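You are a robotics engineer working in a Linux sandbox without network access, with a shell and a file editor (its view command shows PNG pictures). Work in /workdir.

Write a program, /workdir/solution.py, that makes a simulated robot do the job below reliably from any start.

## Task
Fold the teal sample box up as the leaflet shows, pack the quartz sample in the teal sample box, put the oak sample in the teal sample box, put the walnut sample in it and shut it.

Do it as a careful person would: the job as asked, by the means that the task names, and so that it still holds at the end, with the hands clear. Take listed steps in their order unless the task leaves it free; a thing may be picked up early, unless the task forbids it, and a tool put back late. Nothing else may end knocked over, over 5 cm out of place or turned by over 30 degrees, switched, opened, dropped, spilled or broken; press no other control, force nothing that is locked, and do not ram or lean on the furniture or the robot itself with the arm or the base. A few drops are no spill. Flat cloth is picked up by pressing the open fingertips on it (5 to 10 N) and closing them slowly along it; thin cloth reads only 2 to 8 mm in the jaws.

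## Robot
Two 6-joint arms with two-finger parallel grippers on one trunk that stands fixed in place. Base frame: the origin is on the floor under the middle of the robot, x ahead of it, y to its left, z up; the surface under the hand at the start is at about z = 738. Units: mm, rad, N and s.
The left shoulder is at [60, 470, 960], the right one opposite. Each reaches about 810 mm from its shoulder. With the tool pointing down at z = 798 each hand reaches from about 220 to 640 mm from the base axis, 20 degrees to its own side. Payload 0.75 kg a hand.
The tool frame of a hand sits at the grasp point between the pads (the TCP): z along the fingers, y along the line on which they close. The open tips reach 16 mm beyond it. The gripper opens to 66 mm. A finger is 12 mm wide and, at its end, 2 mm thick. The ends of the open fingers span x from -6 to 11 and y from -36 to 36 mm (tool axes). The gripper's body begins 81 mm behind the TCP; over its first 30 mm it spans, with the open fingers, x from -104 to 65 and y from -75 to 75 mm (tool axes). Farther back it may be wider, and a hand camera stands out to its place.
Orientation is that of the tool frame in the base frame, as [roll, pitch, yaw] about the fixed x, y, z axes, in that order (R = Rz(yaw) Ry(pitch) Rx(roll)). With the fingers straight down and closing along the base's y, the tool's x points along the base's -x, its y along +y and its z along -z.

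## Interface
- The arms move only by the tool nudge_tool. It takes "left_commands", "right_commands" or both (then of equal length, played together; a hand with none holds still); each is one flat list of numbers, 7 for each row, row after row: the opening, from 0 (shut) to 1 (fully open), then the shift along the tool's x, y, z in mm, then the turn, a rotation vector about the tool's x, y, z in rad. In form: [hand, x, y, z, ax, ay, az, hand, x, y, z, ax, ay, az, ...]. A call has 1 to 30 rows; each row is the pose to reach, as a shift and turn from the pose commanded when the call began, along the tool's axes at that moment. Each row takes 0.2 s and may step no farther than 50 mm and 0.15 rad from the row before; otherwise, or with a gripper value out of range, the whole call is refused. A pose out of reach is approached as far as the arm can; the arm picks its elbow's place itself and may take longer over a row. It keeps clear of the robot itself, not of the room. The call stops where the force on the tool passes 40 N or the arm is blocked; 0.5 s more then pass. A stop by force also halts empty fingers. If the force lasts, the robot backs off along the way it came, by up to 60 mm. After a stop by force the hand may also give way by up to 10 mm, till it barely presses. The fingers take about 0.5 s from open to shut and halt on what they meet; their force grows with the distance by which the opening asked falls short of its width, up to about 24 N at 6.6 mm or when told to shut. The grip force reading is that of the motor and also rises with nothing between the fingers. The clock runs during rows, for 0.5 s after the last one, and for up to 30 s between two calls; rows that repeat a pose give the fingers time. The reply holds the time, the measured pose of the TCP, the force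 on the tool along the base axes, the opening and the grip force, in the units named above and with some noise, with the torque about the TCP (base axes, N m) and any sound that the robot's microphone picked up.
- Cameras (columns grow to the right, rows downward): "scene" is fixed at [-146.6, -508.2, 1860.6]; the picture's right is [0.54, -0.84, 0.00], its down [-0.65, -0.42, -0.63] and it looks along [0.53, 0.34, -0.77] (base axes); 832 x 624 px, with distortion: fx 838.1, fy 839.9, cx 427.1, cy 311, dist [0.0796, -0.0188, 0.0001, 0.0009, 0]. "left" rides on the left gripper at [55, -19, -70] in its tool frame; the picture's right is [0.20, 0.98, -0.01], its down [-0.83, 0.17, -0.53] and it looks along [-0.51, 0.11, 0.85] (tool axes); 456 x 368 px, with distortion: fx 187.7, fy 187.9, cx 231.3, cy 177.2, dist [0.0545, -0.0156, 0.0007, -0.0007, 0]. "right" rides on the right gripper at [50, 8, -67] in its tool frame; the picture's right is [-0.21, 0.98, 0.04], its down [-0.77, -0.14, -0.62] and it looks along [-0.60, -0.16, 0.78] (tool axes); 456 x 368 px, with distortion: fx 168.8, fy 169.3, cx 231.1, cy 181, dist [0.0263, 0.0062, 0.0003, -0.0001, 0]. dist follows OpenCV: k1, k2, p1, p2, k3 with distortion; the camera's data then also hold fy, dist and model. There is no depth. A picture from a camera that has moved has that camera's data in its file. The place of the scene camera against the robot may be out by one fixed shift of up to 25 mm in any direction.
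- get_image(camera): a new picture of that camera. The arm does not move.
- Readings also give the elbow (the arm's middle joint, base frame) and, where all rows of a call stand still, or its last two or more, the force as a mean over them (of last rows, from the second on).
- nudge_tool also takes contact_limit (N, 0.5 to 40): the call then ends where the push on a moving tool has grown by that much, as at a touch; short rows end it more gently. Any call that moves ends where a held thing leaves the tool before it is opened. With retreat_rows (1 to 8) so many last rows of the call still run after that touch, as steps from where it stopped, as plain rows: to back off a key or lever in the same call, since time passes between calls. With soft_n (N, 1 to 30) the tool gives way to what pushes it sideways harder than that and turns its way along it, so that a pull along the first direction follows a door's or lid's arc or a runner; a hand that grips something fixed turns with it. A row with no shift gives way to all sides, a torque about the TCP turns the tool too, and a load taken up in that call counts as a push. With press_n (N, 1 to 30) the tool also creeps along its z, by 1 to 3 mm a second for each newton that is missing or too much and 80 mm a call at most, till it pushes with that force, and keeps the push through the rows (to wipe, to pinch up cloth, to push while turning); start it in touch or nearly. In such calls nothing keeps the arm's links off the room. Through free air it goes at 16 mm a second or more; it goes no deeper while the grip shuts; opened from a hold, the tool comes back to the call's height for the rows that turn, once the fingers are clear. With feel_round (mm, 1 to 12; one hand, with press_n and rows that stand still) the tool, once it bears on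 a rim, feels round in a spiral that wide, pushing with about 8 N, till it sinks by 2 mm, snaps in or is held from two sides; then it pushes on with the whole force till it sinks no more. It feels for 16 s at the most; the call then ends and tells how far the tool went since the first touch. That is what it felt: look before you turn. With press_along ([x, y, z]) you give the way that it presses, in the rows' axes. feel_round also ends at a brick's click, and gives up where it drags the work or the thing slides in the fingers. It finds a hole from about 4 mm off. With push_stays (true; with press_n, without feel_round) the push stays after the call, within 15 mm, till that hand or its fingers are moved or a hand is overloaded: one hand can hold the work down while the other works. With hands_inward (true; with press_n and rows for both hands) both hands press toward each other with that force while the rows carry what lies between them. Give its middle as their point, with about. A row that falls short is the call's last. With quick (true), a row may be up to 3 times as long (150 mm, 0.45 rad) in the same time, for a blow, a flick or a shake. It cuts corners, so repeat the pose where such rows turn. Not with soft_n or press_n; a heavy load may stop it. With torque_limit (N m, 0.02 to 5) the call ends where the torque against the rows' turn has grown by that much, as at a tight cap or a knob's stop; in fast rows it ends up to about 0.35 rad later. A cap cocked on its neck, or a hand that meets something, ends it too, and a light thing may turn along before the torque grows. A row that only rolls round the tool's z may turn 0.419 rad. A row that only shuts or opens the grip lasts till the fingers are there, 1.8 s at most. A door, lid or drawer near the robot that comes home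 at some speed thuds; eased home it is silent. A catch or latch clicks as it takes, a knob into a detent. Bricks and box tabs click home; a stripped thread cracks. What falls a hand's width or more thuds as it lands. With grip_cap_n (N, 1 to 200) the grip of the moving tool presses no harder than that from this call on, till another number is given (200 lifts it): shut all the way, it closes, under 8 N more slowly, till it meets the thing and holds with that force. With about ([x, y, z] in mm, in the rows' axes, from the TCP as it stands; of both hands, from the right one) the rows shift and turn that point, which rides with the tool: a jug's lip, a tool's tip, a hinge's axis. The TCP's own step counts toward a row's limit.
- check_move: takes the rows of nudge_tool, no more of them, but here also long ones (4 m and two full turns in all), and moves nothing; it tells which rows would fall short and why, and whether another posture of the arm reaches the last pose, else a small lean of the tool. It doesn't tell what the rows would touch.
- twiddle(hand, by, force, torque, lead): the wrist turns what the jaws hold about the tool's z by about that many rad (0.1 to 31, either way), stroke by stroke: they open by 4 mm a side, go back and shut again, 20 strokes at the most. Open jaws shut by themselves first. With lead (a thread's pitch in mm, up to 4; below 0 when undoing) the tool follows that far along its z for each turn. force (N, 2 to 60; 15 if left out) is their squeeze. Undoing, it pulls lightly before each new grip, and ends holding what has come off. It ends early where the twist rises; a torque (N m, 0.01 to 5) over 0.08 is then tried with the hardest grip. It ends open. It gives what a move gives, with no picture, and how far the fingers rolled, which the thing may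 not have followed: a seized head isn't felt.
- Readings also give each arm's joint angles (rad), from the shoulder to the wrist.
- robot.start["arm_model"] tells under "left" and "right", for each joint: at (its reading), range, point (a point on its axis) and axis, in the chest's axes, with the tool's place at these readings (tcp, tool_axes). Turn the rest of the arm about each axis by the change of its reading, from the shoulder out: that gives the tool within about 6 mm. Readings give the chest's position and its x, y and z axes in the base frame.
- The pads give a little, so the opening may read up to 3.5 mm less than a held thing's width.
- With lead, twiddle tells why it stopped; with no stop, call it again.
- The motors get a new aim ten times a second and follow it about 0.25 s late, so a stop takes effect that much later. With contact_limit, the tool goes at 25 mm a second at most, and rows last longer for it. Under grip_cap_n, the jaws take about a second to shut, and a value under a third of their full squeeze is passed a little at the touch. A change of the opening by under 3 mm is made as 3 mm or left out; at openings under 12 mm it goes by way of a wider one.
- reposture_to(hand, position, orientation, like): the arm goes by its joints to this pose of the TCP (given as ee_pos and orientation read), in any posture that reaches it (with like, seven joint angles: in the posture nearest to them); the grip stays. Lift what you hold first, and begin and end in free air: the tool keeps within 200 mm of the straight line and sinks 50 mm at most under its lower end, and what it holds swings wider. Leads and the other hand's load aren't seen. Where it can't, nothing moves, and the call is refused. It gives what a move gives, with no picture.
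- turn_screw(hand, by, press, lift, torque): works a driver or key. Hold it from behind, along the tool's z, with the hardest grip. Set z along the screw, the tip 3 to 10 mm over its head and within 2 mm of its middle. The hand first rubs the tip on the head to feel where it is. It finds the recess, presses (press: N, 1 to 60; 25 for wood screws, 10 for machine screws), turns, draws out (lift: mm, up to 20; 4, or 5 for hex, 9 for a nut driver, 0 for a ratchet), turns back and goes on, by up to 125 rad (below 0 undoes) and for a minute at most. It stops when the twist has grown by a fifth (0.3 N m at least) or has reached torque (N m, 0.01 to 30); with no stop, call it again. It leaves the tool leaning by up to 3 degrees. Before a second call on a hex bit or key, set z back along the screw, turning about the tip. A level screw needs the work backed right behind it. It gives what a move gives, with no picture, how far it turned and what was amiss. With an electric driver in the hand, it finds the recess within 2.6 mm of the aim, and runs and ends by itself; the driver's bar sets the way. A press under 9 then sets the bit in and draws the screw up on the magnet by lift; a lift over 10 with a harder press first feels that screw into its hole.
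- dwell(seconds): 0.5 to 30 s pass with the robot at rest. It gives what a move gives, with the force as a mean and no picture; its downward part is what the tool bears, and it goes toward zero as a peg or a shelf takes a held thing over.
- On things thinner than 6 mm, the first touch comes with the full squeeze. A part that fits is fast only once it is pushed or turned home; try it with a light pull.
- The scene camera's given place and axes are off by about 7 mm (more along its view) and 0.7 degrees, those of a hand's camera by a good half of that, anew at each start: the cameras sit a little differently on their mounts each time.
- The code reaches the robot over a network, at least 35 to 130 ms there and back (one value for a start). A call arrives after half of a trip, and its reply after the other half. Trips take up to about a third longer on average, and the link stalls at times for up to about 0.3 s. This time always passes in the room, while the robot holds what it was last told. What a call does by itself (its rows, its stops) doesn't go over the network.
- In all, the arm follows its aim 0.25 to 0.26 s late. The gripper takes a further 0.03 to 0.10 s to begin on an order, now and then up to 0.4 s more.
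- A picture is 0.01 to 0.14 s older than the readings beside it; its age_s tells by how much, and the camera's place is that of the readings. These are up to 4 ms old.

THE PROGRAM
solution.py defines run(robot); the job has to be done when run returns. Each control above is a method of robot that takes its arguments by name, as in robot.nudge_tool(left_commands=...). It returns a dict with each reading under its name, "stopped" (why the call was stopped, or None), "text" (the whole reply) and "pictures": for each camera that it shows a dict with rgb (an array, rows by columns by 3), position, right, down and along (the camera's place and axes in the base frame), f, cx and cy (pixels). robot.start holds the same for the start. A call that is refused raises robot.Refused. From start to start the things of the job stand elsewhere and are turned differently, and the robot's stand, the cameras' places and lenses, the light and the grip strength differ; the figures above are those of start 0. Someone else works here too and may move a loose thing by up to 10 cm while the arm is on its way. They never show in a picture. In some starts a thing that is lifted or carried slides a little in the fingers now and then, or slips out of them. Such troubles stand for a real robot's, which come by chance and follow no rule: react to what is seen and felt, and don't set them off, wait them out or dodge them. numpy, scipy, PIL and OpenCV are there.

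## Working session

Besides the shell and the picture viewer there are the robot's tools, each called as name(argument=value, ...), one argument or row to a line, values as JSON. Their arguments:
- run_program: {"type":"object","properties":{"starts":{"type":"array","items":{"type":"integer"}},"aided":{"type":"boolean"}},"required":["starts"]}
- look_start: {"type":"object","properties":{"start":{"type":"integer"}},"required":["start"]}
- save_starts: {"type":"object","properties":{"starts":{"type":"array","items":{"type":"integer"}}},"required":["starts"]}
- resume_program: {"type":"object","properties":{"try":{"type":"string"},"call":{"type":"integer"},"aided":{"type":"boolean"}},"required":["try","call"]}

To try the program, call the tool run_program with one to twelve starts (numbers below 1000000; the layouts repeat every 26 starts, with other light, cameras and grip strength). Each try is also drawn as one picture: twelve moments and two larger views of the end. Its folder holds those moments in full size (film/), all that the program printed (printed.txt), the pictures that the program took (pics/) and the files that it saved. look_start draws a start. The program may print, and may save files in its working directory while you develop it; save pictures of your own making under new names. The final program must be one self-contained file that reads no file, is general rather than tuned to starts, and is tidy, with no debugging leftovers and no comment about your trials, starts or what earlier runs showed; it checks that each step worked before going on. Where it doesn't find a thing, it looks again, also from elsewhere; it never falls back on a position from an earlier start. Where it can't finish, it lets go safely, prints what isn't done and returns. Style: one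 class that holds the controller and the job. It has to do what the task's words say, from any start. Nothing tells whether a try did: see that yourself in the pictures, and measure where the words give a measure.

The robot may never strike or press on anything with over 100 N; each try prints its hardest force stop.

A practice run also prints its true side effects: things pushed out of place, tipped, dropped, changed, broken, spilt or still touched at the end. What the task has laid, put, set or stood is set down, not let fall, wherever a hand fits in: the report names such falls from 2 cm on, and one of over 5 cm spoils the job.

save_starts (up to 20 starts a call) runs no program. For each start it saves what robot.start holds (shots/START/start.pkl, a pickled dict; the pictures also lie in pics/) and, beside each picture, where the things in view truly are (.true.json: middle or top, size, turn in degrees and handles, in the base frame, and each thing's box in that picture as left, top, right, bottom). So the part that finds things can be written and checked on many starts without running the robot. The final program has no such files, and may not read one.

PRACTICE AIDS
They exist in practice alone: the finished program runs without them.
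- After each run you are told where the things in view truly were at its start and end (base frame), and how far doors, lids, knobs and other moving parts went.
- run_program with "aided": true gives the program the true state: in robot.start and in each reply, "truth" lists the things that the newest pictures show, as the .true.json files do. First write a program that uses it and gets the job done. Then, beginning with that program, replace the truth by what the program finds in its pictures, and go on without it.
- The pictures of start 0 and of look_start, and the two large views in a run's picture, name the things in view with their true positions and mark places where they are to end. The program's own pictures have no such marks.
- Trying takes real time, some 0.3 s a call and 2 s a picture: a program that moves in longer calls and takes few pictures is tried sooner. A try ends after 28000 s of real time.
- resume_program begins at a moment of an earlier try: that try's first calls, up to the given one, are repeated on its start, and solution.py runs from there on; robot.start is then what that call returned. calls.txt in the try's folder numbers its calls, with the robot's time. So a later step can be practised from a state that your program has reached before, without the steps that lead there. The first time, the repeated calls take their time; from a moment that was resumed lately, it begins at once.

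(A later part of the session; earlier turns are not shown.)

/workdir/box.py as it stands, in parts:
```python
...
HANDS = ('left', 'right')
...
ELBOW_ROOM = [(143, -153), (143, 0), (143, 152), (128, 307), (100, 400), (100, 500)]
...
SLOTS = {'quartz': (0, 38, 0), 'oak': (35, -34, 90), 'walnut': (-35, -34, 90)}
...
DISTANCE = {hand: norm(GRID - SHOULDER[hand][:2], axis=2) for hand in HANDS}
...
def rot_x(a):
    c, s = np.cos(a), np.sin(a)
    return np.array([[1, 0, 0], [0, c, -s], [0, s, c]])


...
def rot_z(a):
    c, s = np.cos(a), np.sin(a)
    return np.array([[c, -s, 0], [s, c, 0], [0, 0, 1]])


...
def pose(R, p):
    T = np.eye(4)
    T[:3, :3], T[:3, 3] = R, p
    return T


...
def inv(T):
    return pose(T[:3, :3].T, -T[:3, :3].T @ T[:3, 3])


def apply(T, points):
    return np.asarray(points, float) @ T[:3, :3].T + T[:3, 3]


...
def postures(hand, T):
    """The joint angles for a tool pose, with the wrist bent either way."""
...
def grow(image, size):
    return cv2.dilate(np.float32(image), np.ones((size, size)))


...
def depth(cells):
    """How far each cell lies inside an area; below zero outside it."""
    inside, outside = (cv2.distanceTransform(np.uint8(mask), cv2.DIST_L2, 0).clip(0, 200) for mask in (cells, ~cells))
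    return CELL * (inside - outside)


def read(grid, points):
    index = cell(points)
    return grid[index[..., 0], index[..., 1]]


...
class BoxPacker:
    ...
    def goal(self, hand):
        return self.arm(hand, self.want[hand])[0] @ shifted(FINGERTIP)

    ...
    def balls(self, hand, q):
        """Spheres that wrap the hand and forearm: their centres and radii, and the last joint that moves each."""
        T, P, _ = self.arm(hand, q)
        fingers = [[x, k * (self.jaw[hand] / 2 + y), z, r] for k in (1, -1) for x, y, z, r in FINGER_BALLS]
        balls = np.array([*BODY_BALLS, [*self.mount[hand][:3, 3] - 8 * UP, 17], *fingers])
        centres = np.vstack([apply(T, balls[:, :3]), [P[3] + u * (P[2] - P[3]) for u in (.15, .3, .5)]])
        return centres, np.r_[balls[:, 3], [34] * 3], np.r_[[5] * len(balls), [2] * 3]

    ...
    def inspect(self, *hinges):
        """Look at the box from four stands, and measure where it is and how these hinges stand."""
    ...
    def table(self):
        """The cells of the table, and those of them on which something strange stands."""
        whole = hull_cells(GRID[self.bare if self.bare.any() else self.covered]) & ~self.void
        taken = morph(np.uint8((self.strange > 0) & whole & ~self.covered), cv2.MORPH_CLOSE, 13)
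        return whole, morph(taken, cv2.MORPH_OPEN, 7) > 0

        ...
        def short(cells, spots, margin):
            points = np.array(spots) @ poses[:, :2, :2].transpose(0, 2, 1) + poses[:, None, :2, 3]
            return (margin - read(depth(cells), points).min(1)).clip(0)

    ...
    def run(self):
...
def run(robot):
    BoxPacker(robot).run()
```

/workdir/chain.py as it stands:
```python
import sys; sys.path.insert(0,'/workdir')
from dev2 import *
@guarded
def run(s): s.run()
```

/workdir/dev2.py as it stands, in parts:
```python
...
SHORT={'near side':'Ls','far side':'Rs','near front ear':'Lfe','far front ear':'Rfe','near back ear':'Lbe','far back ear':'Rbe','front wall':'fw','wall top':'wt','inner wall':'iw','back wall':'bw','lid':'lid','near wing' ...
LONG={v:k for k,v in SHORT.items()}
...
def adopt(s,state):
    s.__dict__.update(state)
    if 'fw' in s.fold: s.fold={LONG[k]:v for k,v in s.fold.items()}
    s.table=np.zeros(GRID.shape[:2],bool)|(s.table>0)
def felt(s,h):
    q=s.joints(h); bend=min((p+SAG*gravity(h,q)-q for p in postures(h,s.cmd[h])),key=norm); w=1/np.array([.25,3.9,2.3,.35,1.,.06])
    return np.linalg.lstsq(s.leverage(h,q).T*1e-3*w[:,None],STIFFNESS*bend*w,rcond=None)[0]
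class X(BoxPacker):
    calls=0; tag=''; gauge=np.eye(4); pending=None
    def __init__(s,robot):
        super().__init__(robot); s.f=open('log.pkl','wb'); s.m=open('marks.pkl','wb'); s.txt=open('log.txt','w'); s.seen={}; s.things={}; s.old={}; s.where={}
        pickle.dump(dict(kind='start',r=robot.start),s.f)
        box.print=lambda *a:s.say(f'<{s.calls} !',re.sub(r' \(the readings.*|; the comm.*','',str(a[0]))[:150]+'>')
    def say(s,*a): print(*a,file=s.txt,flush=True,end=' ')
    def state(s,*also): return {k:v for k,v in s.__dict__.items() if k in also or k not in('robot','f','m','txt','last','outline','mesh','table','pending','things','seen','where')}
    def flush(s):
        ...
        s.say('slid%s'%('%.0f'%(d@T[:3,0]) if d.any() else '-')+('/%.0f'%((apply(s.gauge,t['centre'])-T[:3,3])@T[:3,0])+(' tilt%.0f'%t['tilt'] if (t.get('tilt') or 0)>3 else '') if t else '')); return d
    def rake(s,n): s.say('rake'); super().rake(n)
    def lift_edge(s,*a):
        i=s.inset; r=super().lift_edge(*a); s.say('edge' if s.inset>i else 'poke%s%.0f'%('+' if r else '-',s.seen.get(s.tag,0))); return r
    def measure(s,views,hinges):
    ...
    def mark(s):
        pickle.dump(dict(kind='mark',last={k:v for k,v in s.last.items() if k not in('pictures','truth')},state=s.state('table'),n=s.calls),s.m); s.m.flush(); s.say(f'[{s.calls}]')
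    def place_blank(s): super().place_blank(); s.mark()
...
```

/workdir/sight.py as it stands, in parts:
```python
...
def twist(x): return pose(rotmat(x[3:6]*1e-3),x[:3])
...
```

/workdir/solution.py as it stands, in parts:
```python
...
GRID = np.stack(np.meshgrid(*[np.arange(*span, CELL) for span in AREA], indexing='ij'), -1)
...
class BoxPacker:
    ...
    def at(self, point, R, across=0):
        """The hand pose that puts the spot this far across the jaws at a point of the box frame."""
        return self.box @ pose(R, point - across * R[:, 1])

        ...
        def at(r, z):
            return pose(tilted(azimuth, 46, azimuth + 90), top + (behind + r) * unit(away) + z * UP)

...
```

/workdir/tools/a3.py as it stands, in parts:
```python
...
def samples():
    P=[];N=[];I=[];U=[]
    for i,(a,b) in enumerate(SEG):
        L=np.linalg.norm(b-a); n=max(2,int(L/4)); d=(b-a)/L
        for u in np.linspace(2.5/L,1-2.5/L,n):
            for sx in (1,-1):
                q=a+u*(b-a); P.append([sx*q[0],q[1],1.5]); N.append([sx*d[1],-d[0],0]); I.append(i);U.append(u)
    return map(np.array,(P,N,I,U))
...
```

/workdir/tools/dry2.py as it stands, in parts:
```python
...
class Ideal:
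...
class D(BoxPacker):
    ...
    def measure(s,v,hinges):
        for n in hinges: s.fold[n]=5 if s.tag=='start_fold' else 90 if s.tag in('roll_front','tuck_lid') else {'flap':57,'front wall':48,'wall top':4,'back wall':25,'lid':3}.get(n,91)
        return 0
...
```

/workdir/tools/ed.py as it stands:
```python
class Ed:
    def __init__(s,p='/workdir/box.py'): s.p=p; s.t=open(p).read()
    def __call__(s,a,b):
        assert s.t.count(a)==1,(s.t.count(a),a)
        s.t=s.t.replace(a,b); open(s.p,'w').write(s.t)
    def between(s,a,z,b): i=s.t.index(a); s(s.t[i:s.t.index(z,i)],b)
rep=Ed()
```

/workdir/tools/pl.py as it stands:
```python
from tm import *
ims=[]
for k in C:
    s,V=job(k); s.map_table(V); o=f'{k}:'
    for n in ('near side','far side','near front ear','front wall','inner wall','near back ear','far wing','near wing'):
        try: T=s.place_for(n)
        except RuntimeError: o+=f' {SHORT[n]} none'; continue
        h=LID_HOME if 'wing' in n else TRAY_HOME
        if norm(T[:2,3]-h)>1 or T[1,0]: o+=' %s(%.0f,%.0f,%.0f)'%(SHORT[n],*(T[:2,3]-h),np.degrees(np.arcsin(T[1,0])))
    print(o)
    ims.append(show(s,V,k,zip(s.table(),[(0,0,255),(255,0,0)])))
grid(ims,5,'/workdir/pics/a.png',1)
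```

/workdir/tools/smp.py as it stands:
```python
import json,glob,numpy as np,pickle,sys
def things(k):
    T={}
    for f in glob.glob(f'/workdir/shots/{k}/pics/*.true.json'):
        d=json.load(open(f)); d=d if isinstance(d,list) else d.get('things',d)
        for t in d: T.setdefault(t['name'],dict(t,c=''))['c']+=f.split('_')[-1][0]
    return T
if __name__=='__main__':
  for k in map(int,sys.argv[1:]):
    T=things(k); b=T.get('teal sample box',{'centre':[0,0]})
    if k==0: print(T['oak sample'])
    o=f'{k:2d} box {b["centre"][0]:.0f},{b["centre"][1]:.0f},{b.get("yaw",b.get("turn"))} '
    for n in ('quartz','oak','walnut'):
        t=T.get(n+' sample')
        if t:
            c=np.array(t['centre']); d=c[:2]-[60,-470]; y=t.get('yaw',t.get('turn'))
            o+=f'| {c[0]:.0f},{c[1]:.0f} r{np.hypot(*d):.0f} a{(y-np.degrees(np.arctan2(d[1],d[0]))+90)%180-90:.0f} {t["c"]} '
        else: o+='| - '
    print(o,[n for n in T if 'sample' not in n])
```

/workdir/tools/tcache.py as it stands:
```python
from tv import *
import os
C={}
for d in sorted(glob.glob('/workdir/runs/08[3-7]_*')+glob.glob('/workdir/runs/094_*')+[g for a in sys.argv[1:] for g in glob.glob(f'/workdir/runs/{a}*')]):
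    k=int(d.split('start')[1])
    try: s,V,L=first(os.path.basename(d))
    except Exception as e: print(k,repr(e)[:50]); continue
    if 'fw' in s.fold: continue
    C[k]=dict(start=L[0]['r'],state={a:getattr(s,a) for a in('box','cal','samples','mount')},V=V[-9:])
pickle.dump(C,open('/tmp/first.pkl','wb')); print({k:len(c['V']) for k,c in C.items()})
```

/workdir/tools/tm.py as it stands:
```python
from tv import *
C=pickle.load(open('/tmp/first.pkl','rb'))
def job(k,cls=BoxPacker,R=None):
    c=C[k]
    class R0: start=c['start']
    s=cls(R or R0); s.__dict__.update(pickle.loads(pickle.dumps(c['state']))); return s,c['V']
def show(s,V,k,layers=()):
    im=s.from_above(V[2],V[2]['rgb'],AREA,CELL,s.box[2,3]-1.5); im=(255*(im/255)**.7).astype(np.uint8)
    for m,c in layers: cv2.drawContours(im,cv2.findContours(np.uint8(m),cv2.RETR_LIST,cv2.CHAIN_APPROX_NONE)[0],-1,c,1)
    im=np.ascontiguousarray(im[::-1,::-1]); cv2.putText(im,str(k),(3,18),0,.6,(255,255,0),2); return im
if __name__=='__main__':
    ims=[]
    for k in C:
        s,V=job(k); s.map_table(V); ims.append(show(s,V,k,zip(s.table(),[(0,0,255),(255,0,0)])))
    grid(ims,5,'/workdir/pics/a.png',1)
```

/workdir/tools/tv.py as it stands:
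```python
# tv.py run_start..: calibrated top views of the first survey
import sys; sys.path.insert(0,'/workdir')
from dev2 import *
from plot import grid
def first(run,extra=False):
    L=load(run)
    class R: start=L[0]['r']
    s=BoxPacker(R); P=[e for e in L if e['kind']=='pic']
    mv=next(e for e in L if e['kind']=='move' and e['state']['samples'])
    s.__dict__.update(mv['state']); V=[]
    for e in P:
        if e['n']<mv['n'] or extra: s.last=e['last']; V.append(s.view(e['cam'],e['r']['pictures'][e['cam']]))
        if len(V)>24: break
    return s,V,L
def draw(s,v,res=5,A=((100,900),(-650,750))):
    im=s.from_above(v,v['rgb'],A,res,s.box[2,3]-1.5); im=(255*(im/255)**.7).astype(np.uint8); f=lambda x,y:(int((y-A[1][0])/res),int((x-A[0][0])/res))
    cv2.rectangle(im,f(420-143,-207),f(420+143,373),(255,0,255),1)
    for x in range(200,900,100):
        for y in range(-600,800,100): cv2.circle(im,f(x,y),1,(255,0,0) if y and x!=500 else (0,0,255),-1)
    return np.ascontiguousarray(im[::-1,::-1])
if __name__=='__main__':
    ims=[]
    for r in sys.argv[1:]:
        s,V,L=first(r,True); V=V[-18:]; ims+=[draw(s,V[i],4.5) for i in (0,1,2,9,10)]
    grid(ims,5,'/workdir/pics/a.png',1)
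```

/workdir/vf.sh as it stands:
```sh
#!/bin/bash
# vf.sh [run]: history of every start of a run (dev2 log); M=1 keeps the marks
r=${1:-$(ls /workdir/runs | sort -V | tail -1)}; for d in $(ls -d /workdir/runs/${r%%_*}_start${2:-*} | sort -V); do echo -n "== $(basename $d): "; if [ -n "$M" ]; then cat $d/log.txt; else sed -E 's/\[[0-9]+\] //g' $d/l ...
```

View /workdir/pics/a.png

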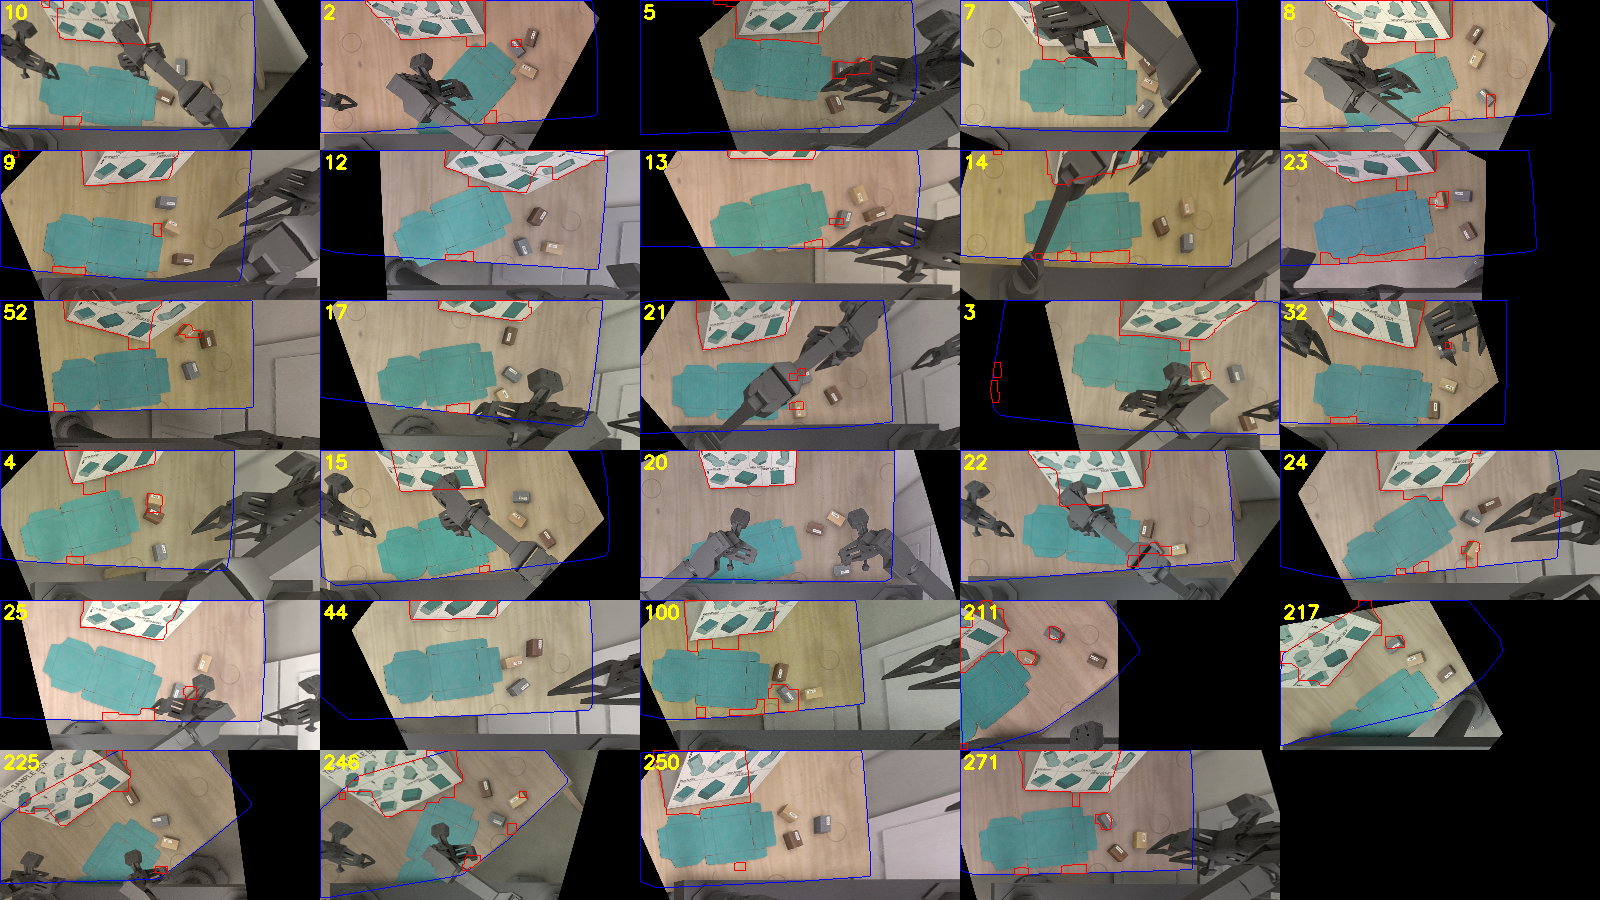

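```bash
cd /workdir/tools; cat > e.py <<'EOF'
from ed import rep
rep("""        taken = morph(np.uint8((self.strange > 0) & whole & ~self.covered), cv2.MORPH_CLOSE, 13)
        return whole, morph(taken, cv2.MORPH_OPEN, 7) > 0
""","""        taken = np.uint8((self.strange > 0) & whole & (grow(self.covered, 5) == 0))
        for kind, size in ((cv2.MORPH_OPEN, 3), (cv2.MORPH_CLOSE, 17), (cv2.MORPH_OPEN, 11)):
            taken = cv2.morphologyEx(taken, kind, disc(size))
        return whole, taken > 0
""")
rep("""def morph(image, kind, size):""","""def disc(size):
    return cv2.getStructuringElement(cv2.MORPH_ELLIPSE, (size, size))


def morph(image, kind, size):""")
rep("cv2.MORPH_TOPHAT, cv2.getStructuringElement(cv2.MORPH_ELLIPSE, (17, 17)))","cv2.MORPH_TOPHAT, disc(17))")
rep("""range(-30, 81, 10))))
        poses = np.array([pose(rot_z(a / 180)""","""range(-45, 121, 15))))
        poses = np.array([pose(rot_z(a / 280)""")
rep("""        unborne = short(whole, borne, 10)
        best = np.argmin(norm(moves, axis=1) + 6 * unborne + 2 * short(~taken, ELBOW_ROOM, 25))
        if unborne[best] > 25:
""","""        lacking = short(whole, borne, 10) + (read(DISTANCE['right'], poses[:, :2, 3]) - 660).clip(0)
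        best = np.argmin(norm(moves, axis=1) + 6 * lacking + 2 * short(~taken, ELBOW_ROOM, 25))
        if lacking[best] > 25:
""")
EOF
python3 e.py; python3 pl.py | grep -v ':$'; cat > dry4.py <<'EOF'
# dry4.py k..: whole job with an ideal robot on the real first survey of these starts
from tm import *
from dry2 import Ideal
from smp import things
import time
LEAF={217:(628,448,-41),246:(679,259,-64),225:(656,317,-53)}
class D(BoxPacker):
    tag=name=''; leaf=None
    def attempt(s,step,*a):
        s.tag=step.__name__; s.name=s.tag[:5].replace('fold_','')+(SHORT.get(a[0],a[0][0]) if a and isinstance(a[0],str) else '')
        if s.tag in('park','put_in'): s.out.append(s.name)
        r=super().attempt(step,*a); s.name='look'; return r
    def solve(s,hand,T,near,other,stay):
        r=super().solve(hand,T,near,other,stay)
        if stay==8: s.twist[s.name]=max(s.twist.get(s.name,0),round(np.degrees(r[2])))
        return r
    def send(s):
        for row in s.rows:
            B={h:s.balls(h,min(postures(h,row[h][0] if h in row else s.cmd[h]),key=lambda q:norm(q-s.want[h]))) for h in HANDS}
            for c,r,_ in B.values():
                if s.leaf is None: g=(read(s.clear,c)+.45*(c[:,2]-s.box[2,3])-r).min()
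                else: p=apply(s.leaf,c); g=(norm(p-np.clip(p,[-210,0,0],[210,0,297]),axis=1)-r).min()
                s.least[s.name]=round(min(s.least.get(s.name,999),g))
        super().send()
    def measure(s,v,hinges):
        for n in hinges: s.fold[n]=5 if s.tag=='start_fold' else 90 if s.tag in('roll_front','tuck_lid') else {'flap':57,'front wall':48,'wall top':4,'back wall':25,'lid':3}.get(n,91)
        return 0
    def look(s,*a): return [None]
    def map_table(s,v): super().map_table([x for x in v if x])
    def find_blank(s): s.inspect(); return []
    def calibrate(s,*a): return 1
    def survey(s,*a): s.map_table([]); return True
    def see_samples(s,v): return set(s.samples)
    def spot_samples(s,*a,**k): return []
    def holds_sample(s): s.held=min(s.samples,key=lambda n:norm((s.samples[n]-s.goal('right'))[:3,3])); s.rel=inv(s.goal('right'))@s.samples[s.held]; return True
    def grip(s,h,w,*a):
        super().grip(h,w,*a)
        if w==57:
            G=s.goal(h); T=G@s.rel; s.samples[s.held]=pose(rot_z(np.arctan2(G[1,0],G[0,0])),[*T[:2,3],s.box[2,3]+18.5]); s.out.append('(%.0f,%.0f t%.0f)'%(*T[:2,3],np.degrees(np.arccos(-G[2,2]))))
    def fetch(s,n): s.fetched=n; super().fetch(n)
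    def slide(s,ways,f):
        super().slide(ways,f)
        if f<13:
            (h,w),=ways.items(); T=s.samples[s.fetched].copy(); T[:3,3]=w(1); s.samples[s.fetched]=T; s.out.append('slide%s(%.0f,%.0f)'%(h[0],*T[:2,3]))
    def drag(s,target): super().drag(target); s.box=target; s.out.append('drag')
def make(k):
    R=Ideal(C[k]['start']); s,V=job(k,D,R); R.job=s; s.out=[]; s.twist={}; s.least={}
    for n in SLOTS:
        if n not in s.samples: t=things(k)[n+' sample']; s.samples[n]=pose(rot_z(np.radians(t['yaw'])),[*t['centre'][:2],s.box[2,3]+18.5])
    s.map_table(V); s.clear=depth(~s.table()[1])
    if k in LEAF: x,y,a=LEAF[k]; s.leaf=inv(pose(rot_z(np.radians(a)),[x,y,s.box[2,3]])@pose(rot_x(-.47),[0,-96,0]))
    return s
if __name__=='__main__':
  for k in map(int,sys.argv[1:]):
    s=make(k); t0=time.time(); box.print=lambda x:s.out.append('<'+x[:70]+'>'); s.run()
    print(k,round(time.time()-t0),'s',' '.join(k for k,g in itertools.groupby(s.out))[:900],'\n  leaf',{a:b for a,b in s.least.items() if b<30},'twist',{a:b for a,b in s.twist.items() if b>6})
EOF
timeout 550 python3 dry4.py 10 100 217 225 246 211 271 250 13 7
```

```text
12: Ls(35,0,0) Lw(19,0,-3)
13: Ls(100,-5,0) Lfe(35,0,0) fw(15,0,0) iw(15,0,0) Lbe(30,0,0) Lw(58,1,-9)
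14: Ls(30,0,0) Lw(14,0,-3)
23: Ls(50,0,0) Lw(19,0,-3)
52: Ls(45,0,0) Lw(19,0,-3)
17: Ls(20,0,0) Lw(20,-10,0)
4: Ls(5,0,0)
44: Ls(15,0,0)
100: Ls(35,0,0) Lw(15,0,0)
211: Ls none Rs(85,20,-3) Lfe none fw none iw none Lbe(115,0,-9) Rw(157,61,9) Lw(157,61,9)
217: Ls(35,40,18) Rs(0,-30,12) Lfe(5,-30,12) fw(5,-30,12) iw(5,-30,12) Lbe(0,-30,12) Rw(16,0,3) Lw(16,0,3)
225: Ls(0,-15,9) Rs(0,-15,9) Lfe(0,-15,9) fw(0,-15,9) iw(0,-15,9) Lbe(0,-15,9) Rw(11,-29,6) Lw(11,-29,6)
246: Ls(5,0,6) Rs(0,0,6) Lfe(0,0,6) fw(0,0,6) iw(0,0,6) Lbe(0,0,6) Rw(11,1,6) Lw(11,1,6)
10 11 s parko (395,-315 t0) parkw (515,-285 t0) parkq (590,-380 t0) drag put_iq (415,-67 t0) put_io (450,-139 t0) put_iw (380,-139 t0) <The box is folded, packed and shut.> 
  leaf {} twist {'Ls': 10, 'Lfe': 16, 'Lbe': 19}
100 13 s parko (375,-315 t0) parkq (495,-285 t0) parkw slider(400,-25) parkw (615,-300 t0) drag put_iq (415,-67 t0) put_io (450,-139 t0) put_iw (380,-139 t0) <The box is folded, packed and shut.> 
  leaf {} twist {'Ls': 11, 'Lfe': 21, 'Lbe': 20}
217 16 s parkw (570,-285 t0) parko slider(450,-70) parko (629,-191 t13) parkq slidel(455,-75) parkq (672,-287 t42) drag put_iq (437,-77 t20) put_io (477,-147 t10) put_iw (408,-151 t0) <The box is folded, packed and shut.> 
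  leaf {} twist {'parkq': 8, 'Ls': 10, 'Rs': 14, 'Lfe': 12, 'Lbe': 17, 'lift_': 10}
225 15 s parko (515,-315 t0) parkq (595,-405 t0) parkw slidel(460,-80) parkw (612,-247 t39) drag put_iq (422,-97 t0) put_io (465,-164 t0) put_iw (395,-172 t0) <The box is folded, packed and shut.> 
  leaf {} twist {'Ls': 10, 'Rs': 12, 'Lfe': 16, 'Lbe': 20, 'lift_': 14}
246 12 s parkq (644,-360 t3) drag put_iq (423,-67 t0) put_io (465,-134 t0) put_iw (557,-266 t38) put_iw (395,-142 t0) <The box is folded, packed and shut.> 
  leaf {} twist {'Ls': 10, 'Rs': 13, 'Lfe': 21, 'Lbe': 19}
211 0 s <Stopped: the table has no place for the box that both hands reach. Not> 
  leaf {} twist {}
271 12 s parko (340,-285 t0) parkw (495,-285 t0) parkq (588,-360 t20) drag put_iq (415,-67 t0) put_io (450,-139 t0) put_iw (380,-139 t0) <The box is folded, packed and shut.> 
  leaf {} twist {'Ls': 10, 'Lfe': 21, 'Lbe': 20}
250 12 s parkq (495,-285 t0) parkw (340,-285 t0) parko (604,-331 t21) drag put_iq (415,-67 t0) put_io (450,-139 t0) put_iw (380,-139 t0) <The box is folded, packed and shut.> 
  leaf {} twist {'Ls': 10, 'Lfe': 17, 'Lbe': 18}
13 13 s parkq (445,-315 t0) drag put_iq (415,-67 t0) put_io (450,-139 t0) put_iw (380,-139 t0) <The box is folded, packed and shut.> 
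  leaf {} twist {'Ls': 20, 'Lfe': 18, 'Lbe': 21, 'Lw': 20}
7 11 s parkq (305,-285 t0) parko (425,-315 t0) parkw (545,-275 t0) drag put_iq (415,-67 t0) put_io (450,-139 t0) put_iw (380,-139 t0) <The box is folded, packed and shut.> 
  leaf {} twist {'Ls': 10, 'Lfe': 18, 'Lbe': 19}
```

```bash
cd /workdir; python3 - <<'EOF'
t=open('dev2.py').read()
t=t.replace("""    s.__dict__.update(state)
    if 'fw' in s.fold: s.fold={LONG[k]:v for k,v in s.fold.items()}
    s.table=np.zeros(GRID.shape[:2],bool)|(s.table>0)
""","""    state=dict(state); old=state.pop('table',None); s.__dict__.update(state)
    if old is not None: s.bare=np.zeros(GRID.shape[:2],bool); s.bare[10:10+old.shape[0],:old.shape[1]]=old>0
""")
t=t.replace("'mesh','table','pending'","'mesh',*MAPS,'pending'").replace("s.state('table')","s.state(*MAPS)").replace("class X(","MAPS=('bare','covered','void','strange')\nclass X(")
t=t.replace("    def rake(s,n): s.say('rake'); super().rake(n)\n","""    def slide(s,w,f):
        s.say('slide'+''.join(h[0] for h in w)+('(%.0f,%.0f>%.0f,%.0f)'%tuple(np.ravel([list(w.values())[0](u)[:2] for u in (0,1)])) if f<13 else '')); super().slide(w,f)
    def fetch(s,n): super().fetch(n); s.say('at(%.0f,%.0f)'%tuple(s.samples[n][:2,3]))
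    def drag(s,T): s.say('to(%.0f,%.0f,%.0f)'%(*T[:2,3],np.degrees(T[1,0]))); super().drag(T)
""")
t=t.replace("i=s.inset; r=super().lift_edge(*a); s.say('edge' if s.inset>i","i=s.void.sum(); r=super().lift_edge(*a); s.say('edge' if s.void.sum()>i")
open('dev2.py','w').write(t)
EOF
cp chain.py solution.py; python3 -c "import dev2"
```

```text
(no output)
```

run_program(
  starts=[100,217,225,246],
  aided=true,
)

```text
start 100: the program ran to its end; ended at 1326 s after 813 calls; force stops 0; side effects: none; picture: runs/095_start100/film.png
truly, at the start (base frame, mm): teal sample box middle [444.0, 312.0, 733.0], turned -4.0 degrees; quartz sample middle [367.0, 25.0, 742.0], turned -141.0 degrees; teal sample box inside top [444.0, 313.0, 735.0], turned -4.0 degrees; oak sample middle [366.0, -91.0, 742.0], turned 101.0 degrees; walnut sample middle [471.0, 60.0, 742.0], turned 168.0 degrees; teal sample box left side middle [327.0, 319.0, 733.0], turned to 0.0 degrees (shut 90.0, open 0.0); teal sample box inner wall middle [433.0, 132.0, 733.0], turned to 0.0 degrees (shut 90.0, open 0.0); teal sample box wall top middle [435.0, 161.0, 733.0], turned to -0.0 degrees (shut 90.0, open 0.0); teal sample box left back ear middle [335.0, 441.0, 733.0], turned to 0.0 degrees (shut 90.0, open 0.0); teal sample box left front ear middle [320.0, 197.0, 733.0], turned to -0.0 degrees (shut 90.0, open 0.0); teal sample box front wall middle [437.0, 190.0, 733.0], turned to -0.0 degrees (shut 90.0, open 0.0); teal sample box back wall middle [452.0, 434.0, 733.0], turned to -0.0 degrees (shut 90.0, open 0.0); teal sample box left lid wing middle [353.0, 561.0, 733.0], turned to 0.0 degrees (shut 90.0, open 0.0); teal sample box right side middle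 [561.0, 304.0, 733.0], turned to 0.0 degrees (shut 90.0, open 0.0); teal sample box right front ear middle [553.0, 182.0, 733.0], turned to -0.0 degrees (shut 90.0, open 0.0); teal sample box lid middle [460.0, 550.0, 733.0], turned to 0.0 degrees (shut 90.0, open 0.0)
truly, at the end (base frame, mm): teal sample box inside top [425.0, -93.0, 735.0], turned 1.0 degrees; teal sample box wall top middle [426.0, -188.0, 784.0], turned to 84.4 degrees (shut 90.0, open 0.0); teal sample box front wall middle [426.0, -191.0, 759.0], turned to 89.5 degrees (shut 90.0, open 0.0); teal sample box lid flap middle [426.0, -180.0, 763.0], turned to 87.3 degrees (shut 90.0, open 0.0); teal sample box inner wall middle [426.0, -184.0, 760.0], turned to 94.7 degrees (shut 90.0, open 0.0); teal sample box left lid wing middle [337.0, -93.0, 764.0], turned to 89.7 degrees (shut 90.0, open 0.0); teal sample box left side middle [334.0, -96.0, 759.0], turned to 91.4 degrees (shut 90.0, open 0.0); teal sample box lid middle [424.0, -87.0, 784.0], turned to 92.4 degrees (shut 90.0, open 0.0); teal sample box left back ear middle [360.0, -2.0, 758.0], turned to 89.5 degrees (shut 90.0, open 0.0); teal sample box right side middle [516.0, -93.0, 759.0], turned to 89.4 degrees (shut 90.0, open 0.0); teal sample box back wall middle [423.0, 3.0, 759.0], turned to 87.5 degrees (shut 90.0, open 0.0)
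truly, parts that move: teal sample box left side turns from 90 (shut) to 0 (open) degrees: 0 at the start, 0 to 158.5 on the way, 91.4 at the end; teal sample box inner wall turns from 90 (shut) to 0 (open) degrees: 0 at the start, -0.4 to 112 on the way, 94.7 at the end; teal sample box wall top turns from 90 (shut) to 0 (open) degrees: -0 at the start, -0 to 97.5 on the way, 84.4 at the end; teal sample box left back ear turns from 90 (shut) to 0 (open) degrees: 0 at the start, -70.1 to 170.2 on the way, 89.5 at the end; teal sample box left front ear turns from 90 (shut) to 0 (open) degrees: -0 at the start, -70.1 to 169.8 on the way, 89.6 at the end; teal sample box front wall turns from 90 (shut) to 0 (open) degrees: -0 at the start, -0 to 90.5 on the way, 89.5 at the end; teal sample box back wall turns from 90 (shut) to 0 (open) degrees: -0 at the start, -3 to 90.5 on the way, 87.5 at the end; teal sample box left lid wing turns from 90 (shut) to 0 (open) degrees: 0 at the start, 0 to 172 on the way, 89.7 at the end

start 217: the program ran to its end; ended at 322 s after 223 calls; force stops 0; side effects: none; picture: runs/095_start217/film.png
truly, at the start (base frame, mm): teal sample box middle [308.0, 167.0, 751.0], turned 36.0 degrees; quartz sample middle [620.0, 169.0, 760.0], turned -53.0 degrees; teal sample box inside top [307.0, 169.0, 753.0], turned 36.0 degrees; oak sample middle [551.0, 63.0, 760.0], turned 109.0 degrees; walnut sample middle [479.0, -87.0, 760.0], turned -51.0 degrees; teal sample box left front ear middle [285.0, -1.0, 751.0], turned to -0.0 degrees (shut 90.0, open 0.0); teal sample box inner wall middle [413.0, 22.0, 751.0], turned to 0.0 degrees (shut 90.0, open 0.0); teal sample box wall top middle [396.0, 45.0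, 751.0], turned to -0.0 degrees (shut 90.0, open 0.0); teal sample box front wall middle [379.0, 68.0, 751.0], turned to -0.0 degrees (shut 90.0, open 0.0); teal sample box right side middle [402.0, 236.0, 751.0], turned to 0.0 degrees (shut 90.0, open 0.0); teal sample box right back ear middle [331.0, 335.0, 751.0], turned to 0.0 degrees (shut 90.0, open 0.0); teal sample box left side middle [213.0, 98.0, 751.0], turned to 0.0 degrees (shut 90.0, open 0.0); teal sample box back wall middle [236.0, 266.0, 751.0], turned to -0.0 degrees (shut 90.0, open 0.0); teal sample box right front ear middle [474.0, 137.0, 751.0], turned to -0.0 degrees (shut 90.0, open 0.0); teal sample box right lid wing middle [252.0, 427.0, 751.0], turned to 0.0 degrees (shut 90.0, open 0.0); leaflet middle [628.0, 448.0, 882.0], turned -41.0 degrees
truly, at the end (base frame, mm): teal sample box middle [308.0, 167.0, 751.0], turned 36.0 degrees; quartz sample middle [620.0, 169.0, 760.0], turned -53.0 degrees; teal sample box inside top [307.0, 169.0, 753.0], turned 36.0 degrees; oak sample middle [560.0, 63.0, 760.0], turned 118.0 degrees; walnut sample middle [568.0, -280.0, 760.0], turned 20.0 degrees; teal sample box right back ear middle [331.0, 335.0, 751.0], turned to 0.0 degrees (shut 90.0, open 0.0); teal sample box back wall middle [236.0, 266.0, 751.0], turned to -0.0 degrees (shut 90.0, open 0.0); teal sample box right side middle [402.0, 236.0, 751.0], turned to 0.0 degrees (shut 90.0, open 0.0); teal sample box right lid wing middle [252.0, 427.0, 751.0], turned to 0.0 degrees (shut 90.0, open 0.0); teal sample box inner wall middle [413.0, 22.0, 751.0], turned to 0.0 degrees (shut 90.0, open 0.0); teal sample box lid middle [167.0, 361.0, 751.0], turned to 0.0 degrees (shut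 90.0, open 0.0); teal sample box wall top middle [396.0, 45.0, 751.0], turned to -0.0 degrees (shut 90.0, open 0.0); teal sample box left back ear middle [141.0, 197.0, 751.0], turned to 0.0 degrees (shut 90.0, open 0.0); teal sample box front wall middle [379.0, 68.0, 751.0], turned to -0.0 degrees (shut 90.0, open 0.0); teal sample box left front ear middle [285.0, -1.0, 751.0], turned to -0.0 degrees (shut 90.0, open 0.0); teal sample box left side middle [213.0, 98.0, 751.0], turned to 0.0 degrees (shut 90.0, open 0.0)
truly, parts that move: teal sample box left front ear turns from 90 (shut) to 0 (open) degrees: -0 at the start, -0 to -0 on the way, -0 at the end; teal sample box inner wall turns from 90 (shut) to 0 (open) degrees: 0 at the start, 0 to 0 on the way, 0 at the end; teal sample box wall top turns from 90 (shut) to 0 (open) degrees: -0 at the start, -0 to -0 on the way, -0 at the end; teal sample box front wall turns from 90 (shut) to 0 (open) degrees: -0 at the start, -0 to -0 on the way, -0 at the end; teal sample box right side turns from 90 (shut) to 0 (open) degrees: 0 at the start, 0 to 0 on the way, 0 at the end; teal sample box right back ear turns from 90 (shut) to 0 (open) degrees: 0 at the start, 0 to 0 on the way, 0 at the end; teal sample box left side turns from 90 (shut) to 0 (open) degrees: 0 at the start, 0 to 0 on the way, 0 at the end; teal sample box back wall turns from 90 (shut) to 0 (open) degrees: -0 at the start, -0 to -0 on the way, -0 at the end

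start 225: the program ran to its end; ended at 1422 s after 803 calls; force stops 0; side effects: none; picture: runs/095_start225/film.png
truly, at the start (base frame, mm): teal sample box middle [284.0, 141.0, 750.0], turned 55.0 degrees; quartz sample middle [485.0, -58.0, 759.0], turned 101.0 degrees; teal sample box inside top [282.0, 142.0, 752.0], turned 55.0 degrees; oak sample middle [376.0, -108.0, 759.0], turned 75.0 degrees; walnut sample middle [609.0, 87.0, 759.0], turned -149.0 degrees; teal sample box right side middle [351.0, 237.0, 750.0], turned to 0.0 degrees (shut 90.0, open 0.0); teal sample box left front ear middle [316.0, -25.0, 750.0], turned to -0.0 degrees (shut 90.0, open 0.0); teal sample box right front ear middle [451.0, 166.0, 750.0], turned to -0.0 degrees (shut 90.0, open 0.0); teal sample box front wall middle [384.0, 71.0, 750.0], turned to -0.0 degrees (shut 90.0, open 0.0); teal sample box wall top middle [407.0, 54.0, 750.0], turned to -0.0 degrees (shut 90.0, open 0.0); teal sample box right back ear middle [252.0, 307.0, 750.0], turned to 0.0 degrees (shut 90.0, open 0.0); teal sample box inner wall middle [430.0, 38.0, 750.0], turned to 0.0 degrees (shut 90.0, open 0.0); teal sample box back wall middle [184.0, 212.0, 750.0], turned to -0.0 degrees (shut 90.0, open 0.0); teal sample box left side middle [216.0, 46.0, 750.0], turned to 0.0 degrees (shut 90.0, open 0.0); leaflet middle [656.0, 317.0, 881.0], turned -53.0 degrees; teal sample box right lid wing middle [147.0, 369.0, 750.0], turned to 0.0 degrees (shut 90.0, open 0.0)
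truly, at the end (base frame, mm): teal sample box wall top middle [446.0, -229.0, 801.0], turned to 87.5 degrees (shut 90.0, open 0.0); teal sample box front wall middle [446.0, -232.0, 776.0], turned to 89.4 degrees (shut 90.0, open 0.0); teal sample box lid flap middle [445.0, -220.0, 781.0], turned to 87.3 degrees (shut 90.0, open 0.0); teal sample box inner wall middle [446.0, -225.0, 776.0], turned to 91.7 degrees (shut 90.0, open 0.0); teal sample box left lid wing middle [348.0, -142.0, 781.0], turned to 90.6 degrees (shut 90.0, open 0.0); teal sample box left side middle [345.0, -147.0, 776.0], turned to 91.4 degrees (shut 90.0, open 0.0); teal sample box lid middle [434.0, -129.0, 801.0], turned to 92.3 degrees (shut 90.0, open 0.0); teal sample box right lid wing middle [518.0, -122.0, 782.0], turned to 97.1 degrees (shut 90.0, open 0.0); teal sample box right side middle [526.0, -125.0, 776.0], turned to 90.5 degrees (shut 90.0, open 0.0); teal sample box back wall middle [423.0, -39.0, 776.0], turned to 87.5 degrees (shut 90.0, open 0.0)
truly, parts that move: teal sample box right side turns from 90 (shut) to 0 (open) degrees: 0 at the start, 0 to 157.4 on the way, 90.5 at the end; teal sample box left front ear turns from 90 (shut) to 0 (open) degrees: -0 at the start, -75.1 to 166.2 on the way, 89.6 at the end; teal sample box right front ear turns from 90 (shut) to 0 (open) degrees: -0 at the start, -61.1 to 172 on the way, 89.6 at the end; teal sample box front wall turns from 90 (shut) to 0 (open) degrees: -0 at the start, -0 to 90.5 on the way, 89.4 at the end; teal sample box wall top turns from 90 (shut) to 0 (open) degrees: -0 at the start, -0 to 96.8 on the way, 87.5 at the end; teal sample box right back ear turns from 90 (shut) to 0 (open) degrees: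 0 at the start, -66.7 to 170.7 on the way, 89.5 at the end; teal sample box inner wall turns from 90 (shut) to 0 (open) degrees: 0 at the start, -0.4 to 111.8 on the way, 91.7 at the end; teal sample box back wall turns from 90 (shut) to 0 (open) degrees: -0 at the start, -4.6 to 90.5 on the way, 87.5 at the end

start 246: the program ran to its end; ended at 1427 s after 872 calls; force stops 1, the hardest at 40 N; side effects: none; picture: runs/095_start246/film.png
truly, at the start (base frame, mm): teal sample box middle [396.0, 136.0, 743.0], turned 66.0 degrees; quartz sample middle [490.0, -142.0, 752.0], turned -112.0 degrees; teal sample box inside top [394.0, 136.0, 745.0], turned 66.0 degrees; oak sample middle [584.0, -248.0, 752.0], turned 124.0 degrees; walnut sample middle [643.0, -86.0, 752.0], turned 14.0 degrees; teal sample box left side middle [349.0, 29.0, 743.0], turned to 0.0 degrees (shut 90.0, open 0.0); teal sample box back wall middle [284.0, 185.0, 743.0], turned to -0.0 degrees (shut 90.0, open 0.0); teal sample box left back ear middle [237.0, 78.0, 743.0], turned to 0.0 degrees (shut 90.0, open 0.0); teal sample box left front ear middle [461.0, -21.0, 743.0], turned to -0.0 degrees (shut 90.0, open 0.0); teal sample box right side middle [443.0, 243.0, 743.0], turned to 0.0 degrees (shut 90.0, open 0.0); teal sample box front wall middle [508.0, 86.0, 743.0], turned to -0.0 degrees (shut 90.0, open 0.0); teal sample box right back ear middle [332.0, 292.0, 743.0], turned to 0.0 degrees (shut 90.0, open 0.0); teal sample box lid middle [177.0, 233.0, 743.0], turned to 0.0 degrees (shut 90.0, open 0.0); teal sample box wall top middle [534.0, 75.0, 743.0], turned to -0.0 degrees (shut 90.0, open 0.0); teal sample box left lid wing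 middle [131.0, 136.0, 743.0], turned to 0.0 degrees (shut 90.0, open 0.0); teal sample box inner wall middle [560.0, 63.0, 743.0], turned to 0.0 degrees (shut 90.0, open 0.0)
truly, at the end (base frame, mm): teal sample box inside top [428.0, -100.0, 745.0], turned 6.0 degrees; teal sample box wall top middle [438.0, -195.0, 794.0], turned to 93.5 degrees (shut 90.0, open 0.0); teal sample box front wall middle [438.0, -198.0, 769.0], turned to 89.5 degrees (shut 90.0, open 0.0); teal sample box lid flap middle [437.0, -187.0, 772.0], turned to 87.0 degrees (shut 90.0, open 0.0); teal sample box inner wall middle [437.0, -191.0, 769.0], turned to 85.7 degrees (shut 90.0, open 0.0); teal sample box left lid wing middle [341.0, -107.0, 774.0], turned to 89.7 degrees (shut 90.0, open 0.0); teal sample box left side middle [338.0, -112.0, 769.0], turned to 91.4 degrees (shut 90.0, open 0.0); teal sample box lid middle [427.0, -95.0, 794.0], turned to 92.7 degrees (shut 90.0, open 0.0); teal sample box left back ear middle [356.0, -16.0, 768.0], turned to 89.5 degrees (shut 90.0, open 0.0); teal sample box right side middle [519.0, -93.0, 769.0], turned to 90.6 degrees (shut 90.0, open 0.0); teal sample box back wall middle [418.0, -5.0, 769.0], turned to 87.5 degrees (shut 90.0, open 0.0)
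truly, parts that move: teal sample box left side turns from 90 (shut) to 0 (open) degrees: 0 at the start, 0 to 158.1 on the way, 91.4 at the end; teal sample box back wall turns from 90 (shut) to 0 (open) degrees: -0 at the start, -4.8 to 90.5 on the way, 87.5 at the end; teal sample box left back ear turns from 90 (shut) to 0 (open) degrees: 0 at the start, -69 to 170.8 on the way, 89.5 at the end; teal sample box left front ear turns from 90 (shut) to 0 (open) degrees: -0 at the start, -69.1 to 172 on the way, 89.6 at the end; teal sample box right side turns from 90 (shut) to 0 (open) degrees: 0 at the start, 0 to 156.9 on the way, 90.6 at the end; teal sample box front wall turns from 90 (shut) to 0 (open) degrees: -0 at the start, -0 to 90.7 on the way, 89.5 at the end; teal sample box right back ear turns from 90 (shut) to 0 (open) degrees: 0 at the start, -65.3 to 172 on the way, 89.5 at the end; teal sample box lid turns from 90 (shut) to 0 (open) degrees: 0 at the start, -1 to 92.7 on the way, 92.7 at the end
```

```bash
cd /workdir; ./vf.sh
```

```text
== 095_start100: cal1.00 cal0.99 parko slid-2/-2 parkq slid-1/-4 parkw slider(480,57>400,-25) (50 walnut moved 112) at(404,-25) parkw slid4/-4 to(454,10,0) slidel to(454,0,0) slidelr cal1.00 poke-31 Ls?:31 to(419,0,0) slidelr drag: Ls:90 preRs:8 Rs:82 Rs:89 Rfe:86 Lfe:88/90 poke+3 fw:42/45,wt9/6 (368 heard: click, click) roll_front:fw90,wt90 to(419,0,0) slidelr drag: Rbe:90 Lbe:88 to(415,-105,0) slidelr drag: preRw:4 to(415,-105,0) slidelr drag: poke+18 Rw:94 preLw:2/6 poke-40 Lw?:38 Lw:100 poke+23 flap:56 lift_lid:bw16,1,Lw100/90 raise_back:bw26/30,lid9/4 : put_inq slid-1/-1 put_inq: put_ino slid-2/-1 put_ino: put_inw slid-2/-1 put_inw: tuck_lid:bw89,104/92,flap56/87 <813 ! The box is folded, packed and shut.>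 END 813 
== 095_start217: cal1.00 cal0.97 parkw (21 walnut moved 80) <23 ! park: no hold on the walnut sample> parkw slider(559,-82>505,-130) (35 walnut moved 68) at(508,-128) parkw slid1/2 parko slider(550,62>450,-70) at(555,59) parko slider(555,59>445,-65) at(557,57) parko slider(557,57>445,-65) at(557,58) parko slider(557,58>445,-65) at(558,58) parko slider(558,58>445,-65) at(558,58) parko slider(558,58>445,-65) at(559,58) parko slider(559,58>445,-65) at(557,60) parko slider(557,60>445,-65) at(557,60) parko slider(557,60>445,-65) at(558,60) parko slider(558,60>445,-65) at(558,60) parko slider(558,60>445,-65) at(559,61) <223 ! Stopped: a sample stays in the way. Not done: lay out the flat box, fold the box up, pack the quartz sample, pack the oak sample, pack the walnut samp> END 223 
== 095_start225: cal0.93 cal0.96 parko slid1/4 parkq slid-1/-4 parkw slidel(614,87>460,-80) (49 walnut moved 208) (51 walnut moved 29) at(452,-86) parkw slid-4/-6 to(419,-15,9) slidelr to(419,-15,9) slidelr cal0.97 poke+23 Ls:90 preRs:6 poke+13 Rs:85 Rs:92 Rfe:90 Lfe:86 poke+2 fw:46,wt7 (325 left tool) (330 heard: click, click) roll_front:fw90,wt85/90 Rbe:90 to(419,-20,9) slidelr drag: Lbe:92 to(426,-139,6) slidelr drag: to(426,-139,6) slidelr drag: preRw:6 poke+24 Rw:100 preLw:4 poke-36 Lw?:34 Lw:96 poke-34 flap?:34 flap:58 lift_lid:bw17,0 raise_back:bw29,lid6 : put_inq slid-2/0 put_inq: put_ino slid0/1 put_ino: put_inw slid2/1 put_inw: tuck_lid:bw90,106/92,flap58/87 <803 ! The box is folded, packed and shut.> END 803 
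== 095_start246: cal0.99 cal0.96 parkq (23 left tool) <24 ! park: stopped in row 3 (right hand): the held thing left the tool> parkq slid-2/0 to(424,0,6) slidel (51 walnut moved 29) parkw <59 ! park: there is no room on the table> parkw <67 ! park: there is no room on the table> parkw slid-0/2 to(424,0,6) slidelr <96 ! drag: stopped in row 3 (left hand): the force on the tool passed its limit at 40 N> to(424,0,6) slidelr to(424,0,6) slidelr to(424,0,6) slidelr to(424,0,6) slidelr to(424,0,6) slidelr cal0.92 poke+28 Ls:89 to(419,0,6) slidelr drag: preRs:8 Rs:86 Rs:91 Rfe:87 Lfe:86 Lfe:92 poke+5 fw:32/45,wt18/6 (446 heard: click, click) roll_front:fw90,wt94/90 Rbe:92 Lbe:90 to(426,-104,6) slidelr drag: preRw:4 poke+24 Rw:96 preLw:2/5 poke-40 Lw?:39 Lw:96 to(426,-104,6) slidelr drag: poke+22 flap:58 lift_lid:bw14,3/0,Lw96/90 raise_back:bw28,lid4 : put_inq slid1/-1 put_inq: put_ino slid-0/1 put_ino: put_inw slid-2/1 put_inw: tuck_lid:bw90/88,107/93,flap58/87 <872 ! The box is folded, packed and shut.> END 872 
```

```bash
cd /workdir/tools; cat full.py; python3 full.py 095_start217 52 66
```

```text
# full.py run a b : tip|lag|jaw, felt force and true changes for calls a..b
from m2 import *
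run=sys.argv[1]; a,b=map(int,sys.argv[2:4]); s=BoxPacker(Fake); shown={}; prev={}
for e in load(run)[1:]:
    if e['kind']!='move' or not a<=e['n']<=b: continue
    s.last=e['last']; adopt(s,e['state']); out=''; I=inv(s.box)
    for h in HANDS:
        p=(I@s.tip(h))[:3,3]; g=(I@s.goal(h))[:3,3]; key=np.r_[p,g,s.width(h),s.pushing[h]/3]
        if h in prev and abs(key-prev[h]).max()<1.5: continue
        prev[h]=key; out+=' %s(%.0f %.0f %.0f|%.0f %.0f %.0f|w%.0f F%.0f %.0f %.0f)'%(h[0].upper(),*p,*(p-g),s.width(h),*felt(s,h))
    A=angles(s.last); B=true_box(s.last.get('truth',[]))
    if B is not None: D=I@B; A.update(bx=D[0,3],by=D[1,3],bz=D[2,3],ba=np.degrees(D[1,0]))
    for t in s.last.get('truth',[]):
        if t['name'].endswith(' sample'): A.update({t['name'][0]+k:v for k,v in zip('xyzt',[*apply(I,t['centre']),t.get('tilt') or 0])})
    for n,v in A.items():
        if abs(v-shown.setdefault(n,v))>1.8: out+=f' {n}={v:.0f}'; shown[n]=v
    if out: print(e['n'],out.replace('-0 ','0 ').replace('-0|','0|'),(e['last']['stopped'] or '')[:80])
52  L(72 111 201|1 -1 0|w0 F2 -2 3) R(-53 -515 -1|-1 -1 -2|w57 F0 0 -8) 
53  R(-53 -515 75|-1 0 2|w57 F1 0 7) 
54  R(-63 -512 104|0 0 1|w66 F-6 -2 6) 
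56  R(136 -227 88|1 1 0|w0 F9 10 -8) 
57  R(138 -226 24|3 2 6|w0 F13 14 -14) 
58  R(139 -226 24|3 2 5|w0 F1 1 -17) 
59  R(-31 -281 4|-8 -4 -15|w0 F-2 -2 10) oy=-232 
61  R(-30 -279 3|-8 -2 -15|w0 F1 2 -3) 
62  R(-28 -277 5|-6 0 -14|w0 F3 3 -7) 
64  R(-27 -276 6|-4 1 -13|w0 F4 4 -7) 
65  R(-24 -276 6|-1 1 -12|w0 F-1 0 -2) 
66  R(-26 -277 6|-4 -1 -12|w0 F1 1 1) 
```

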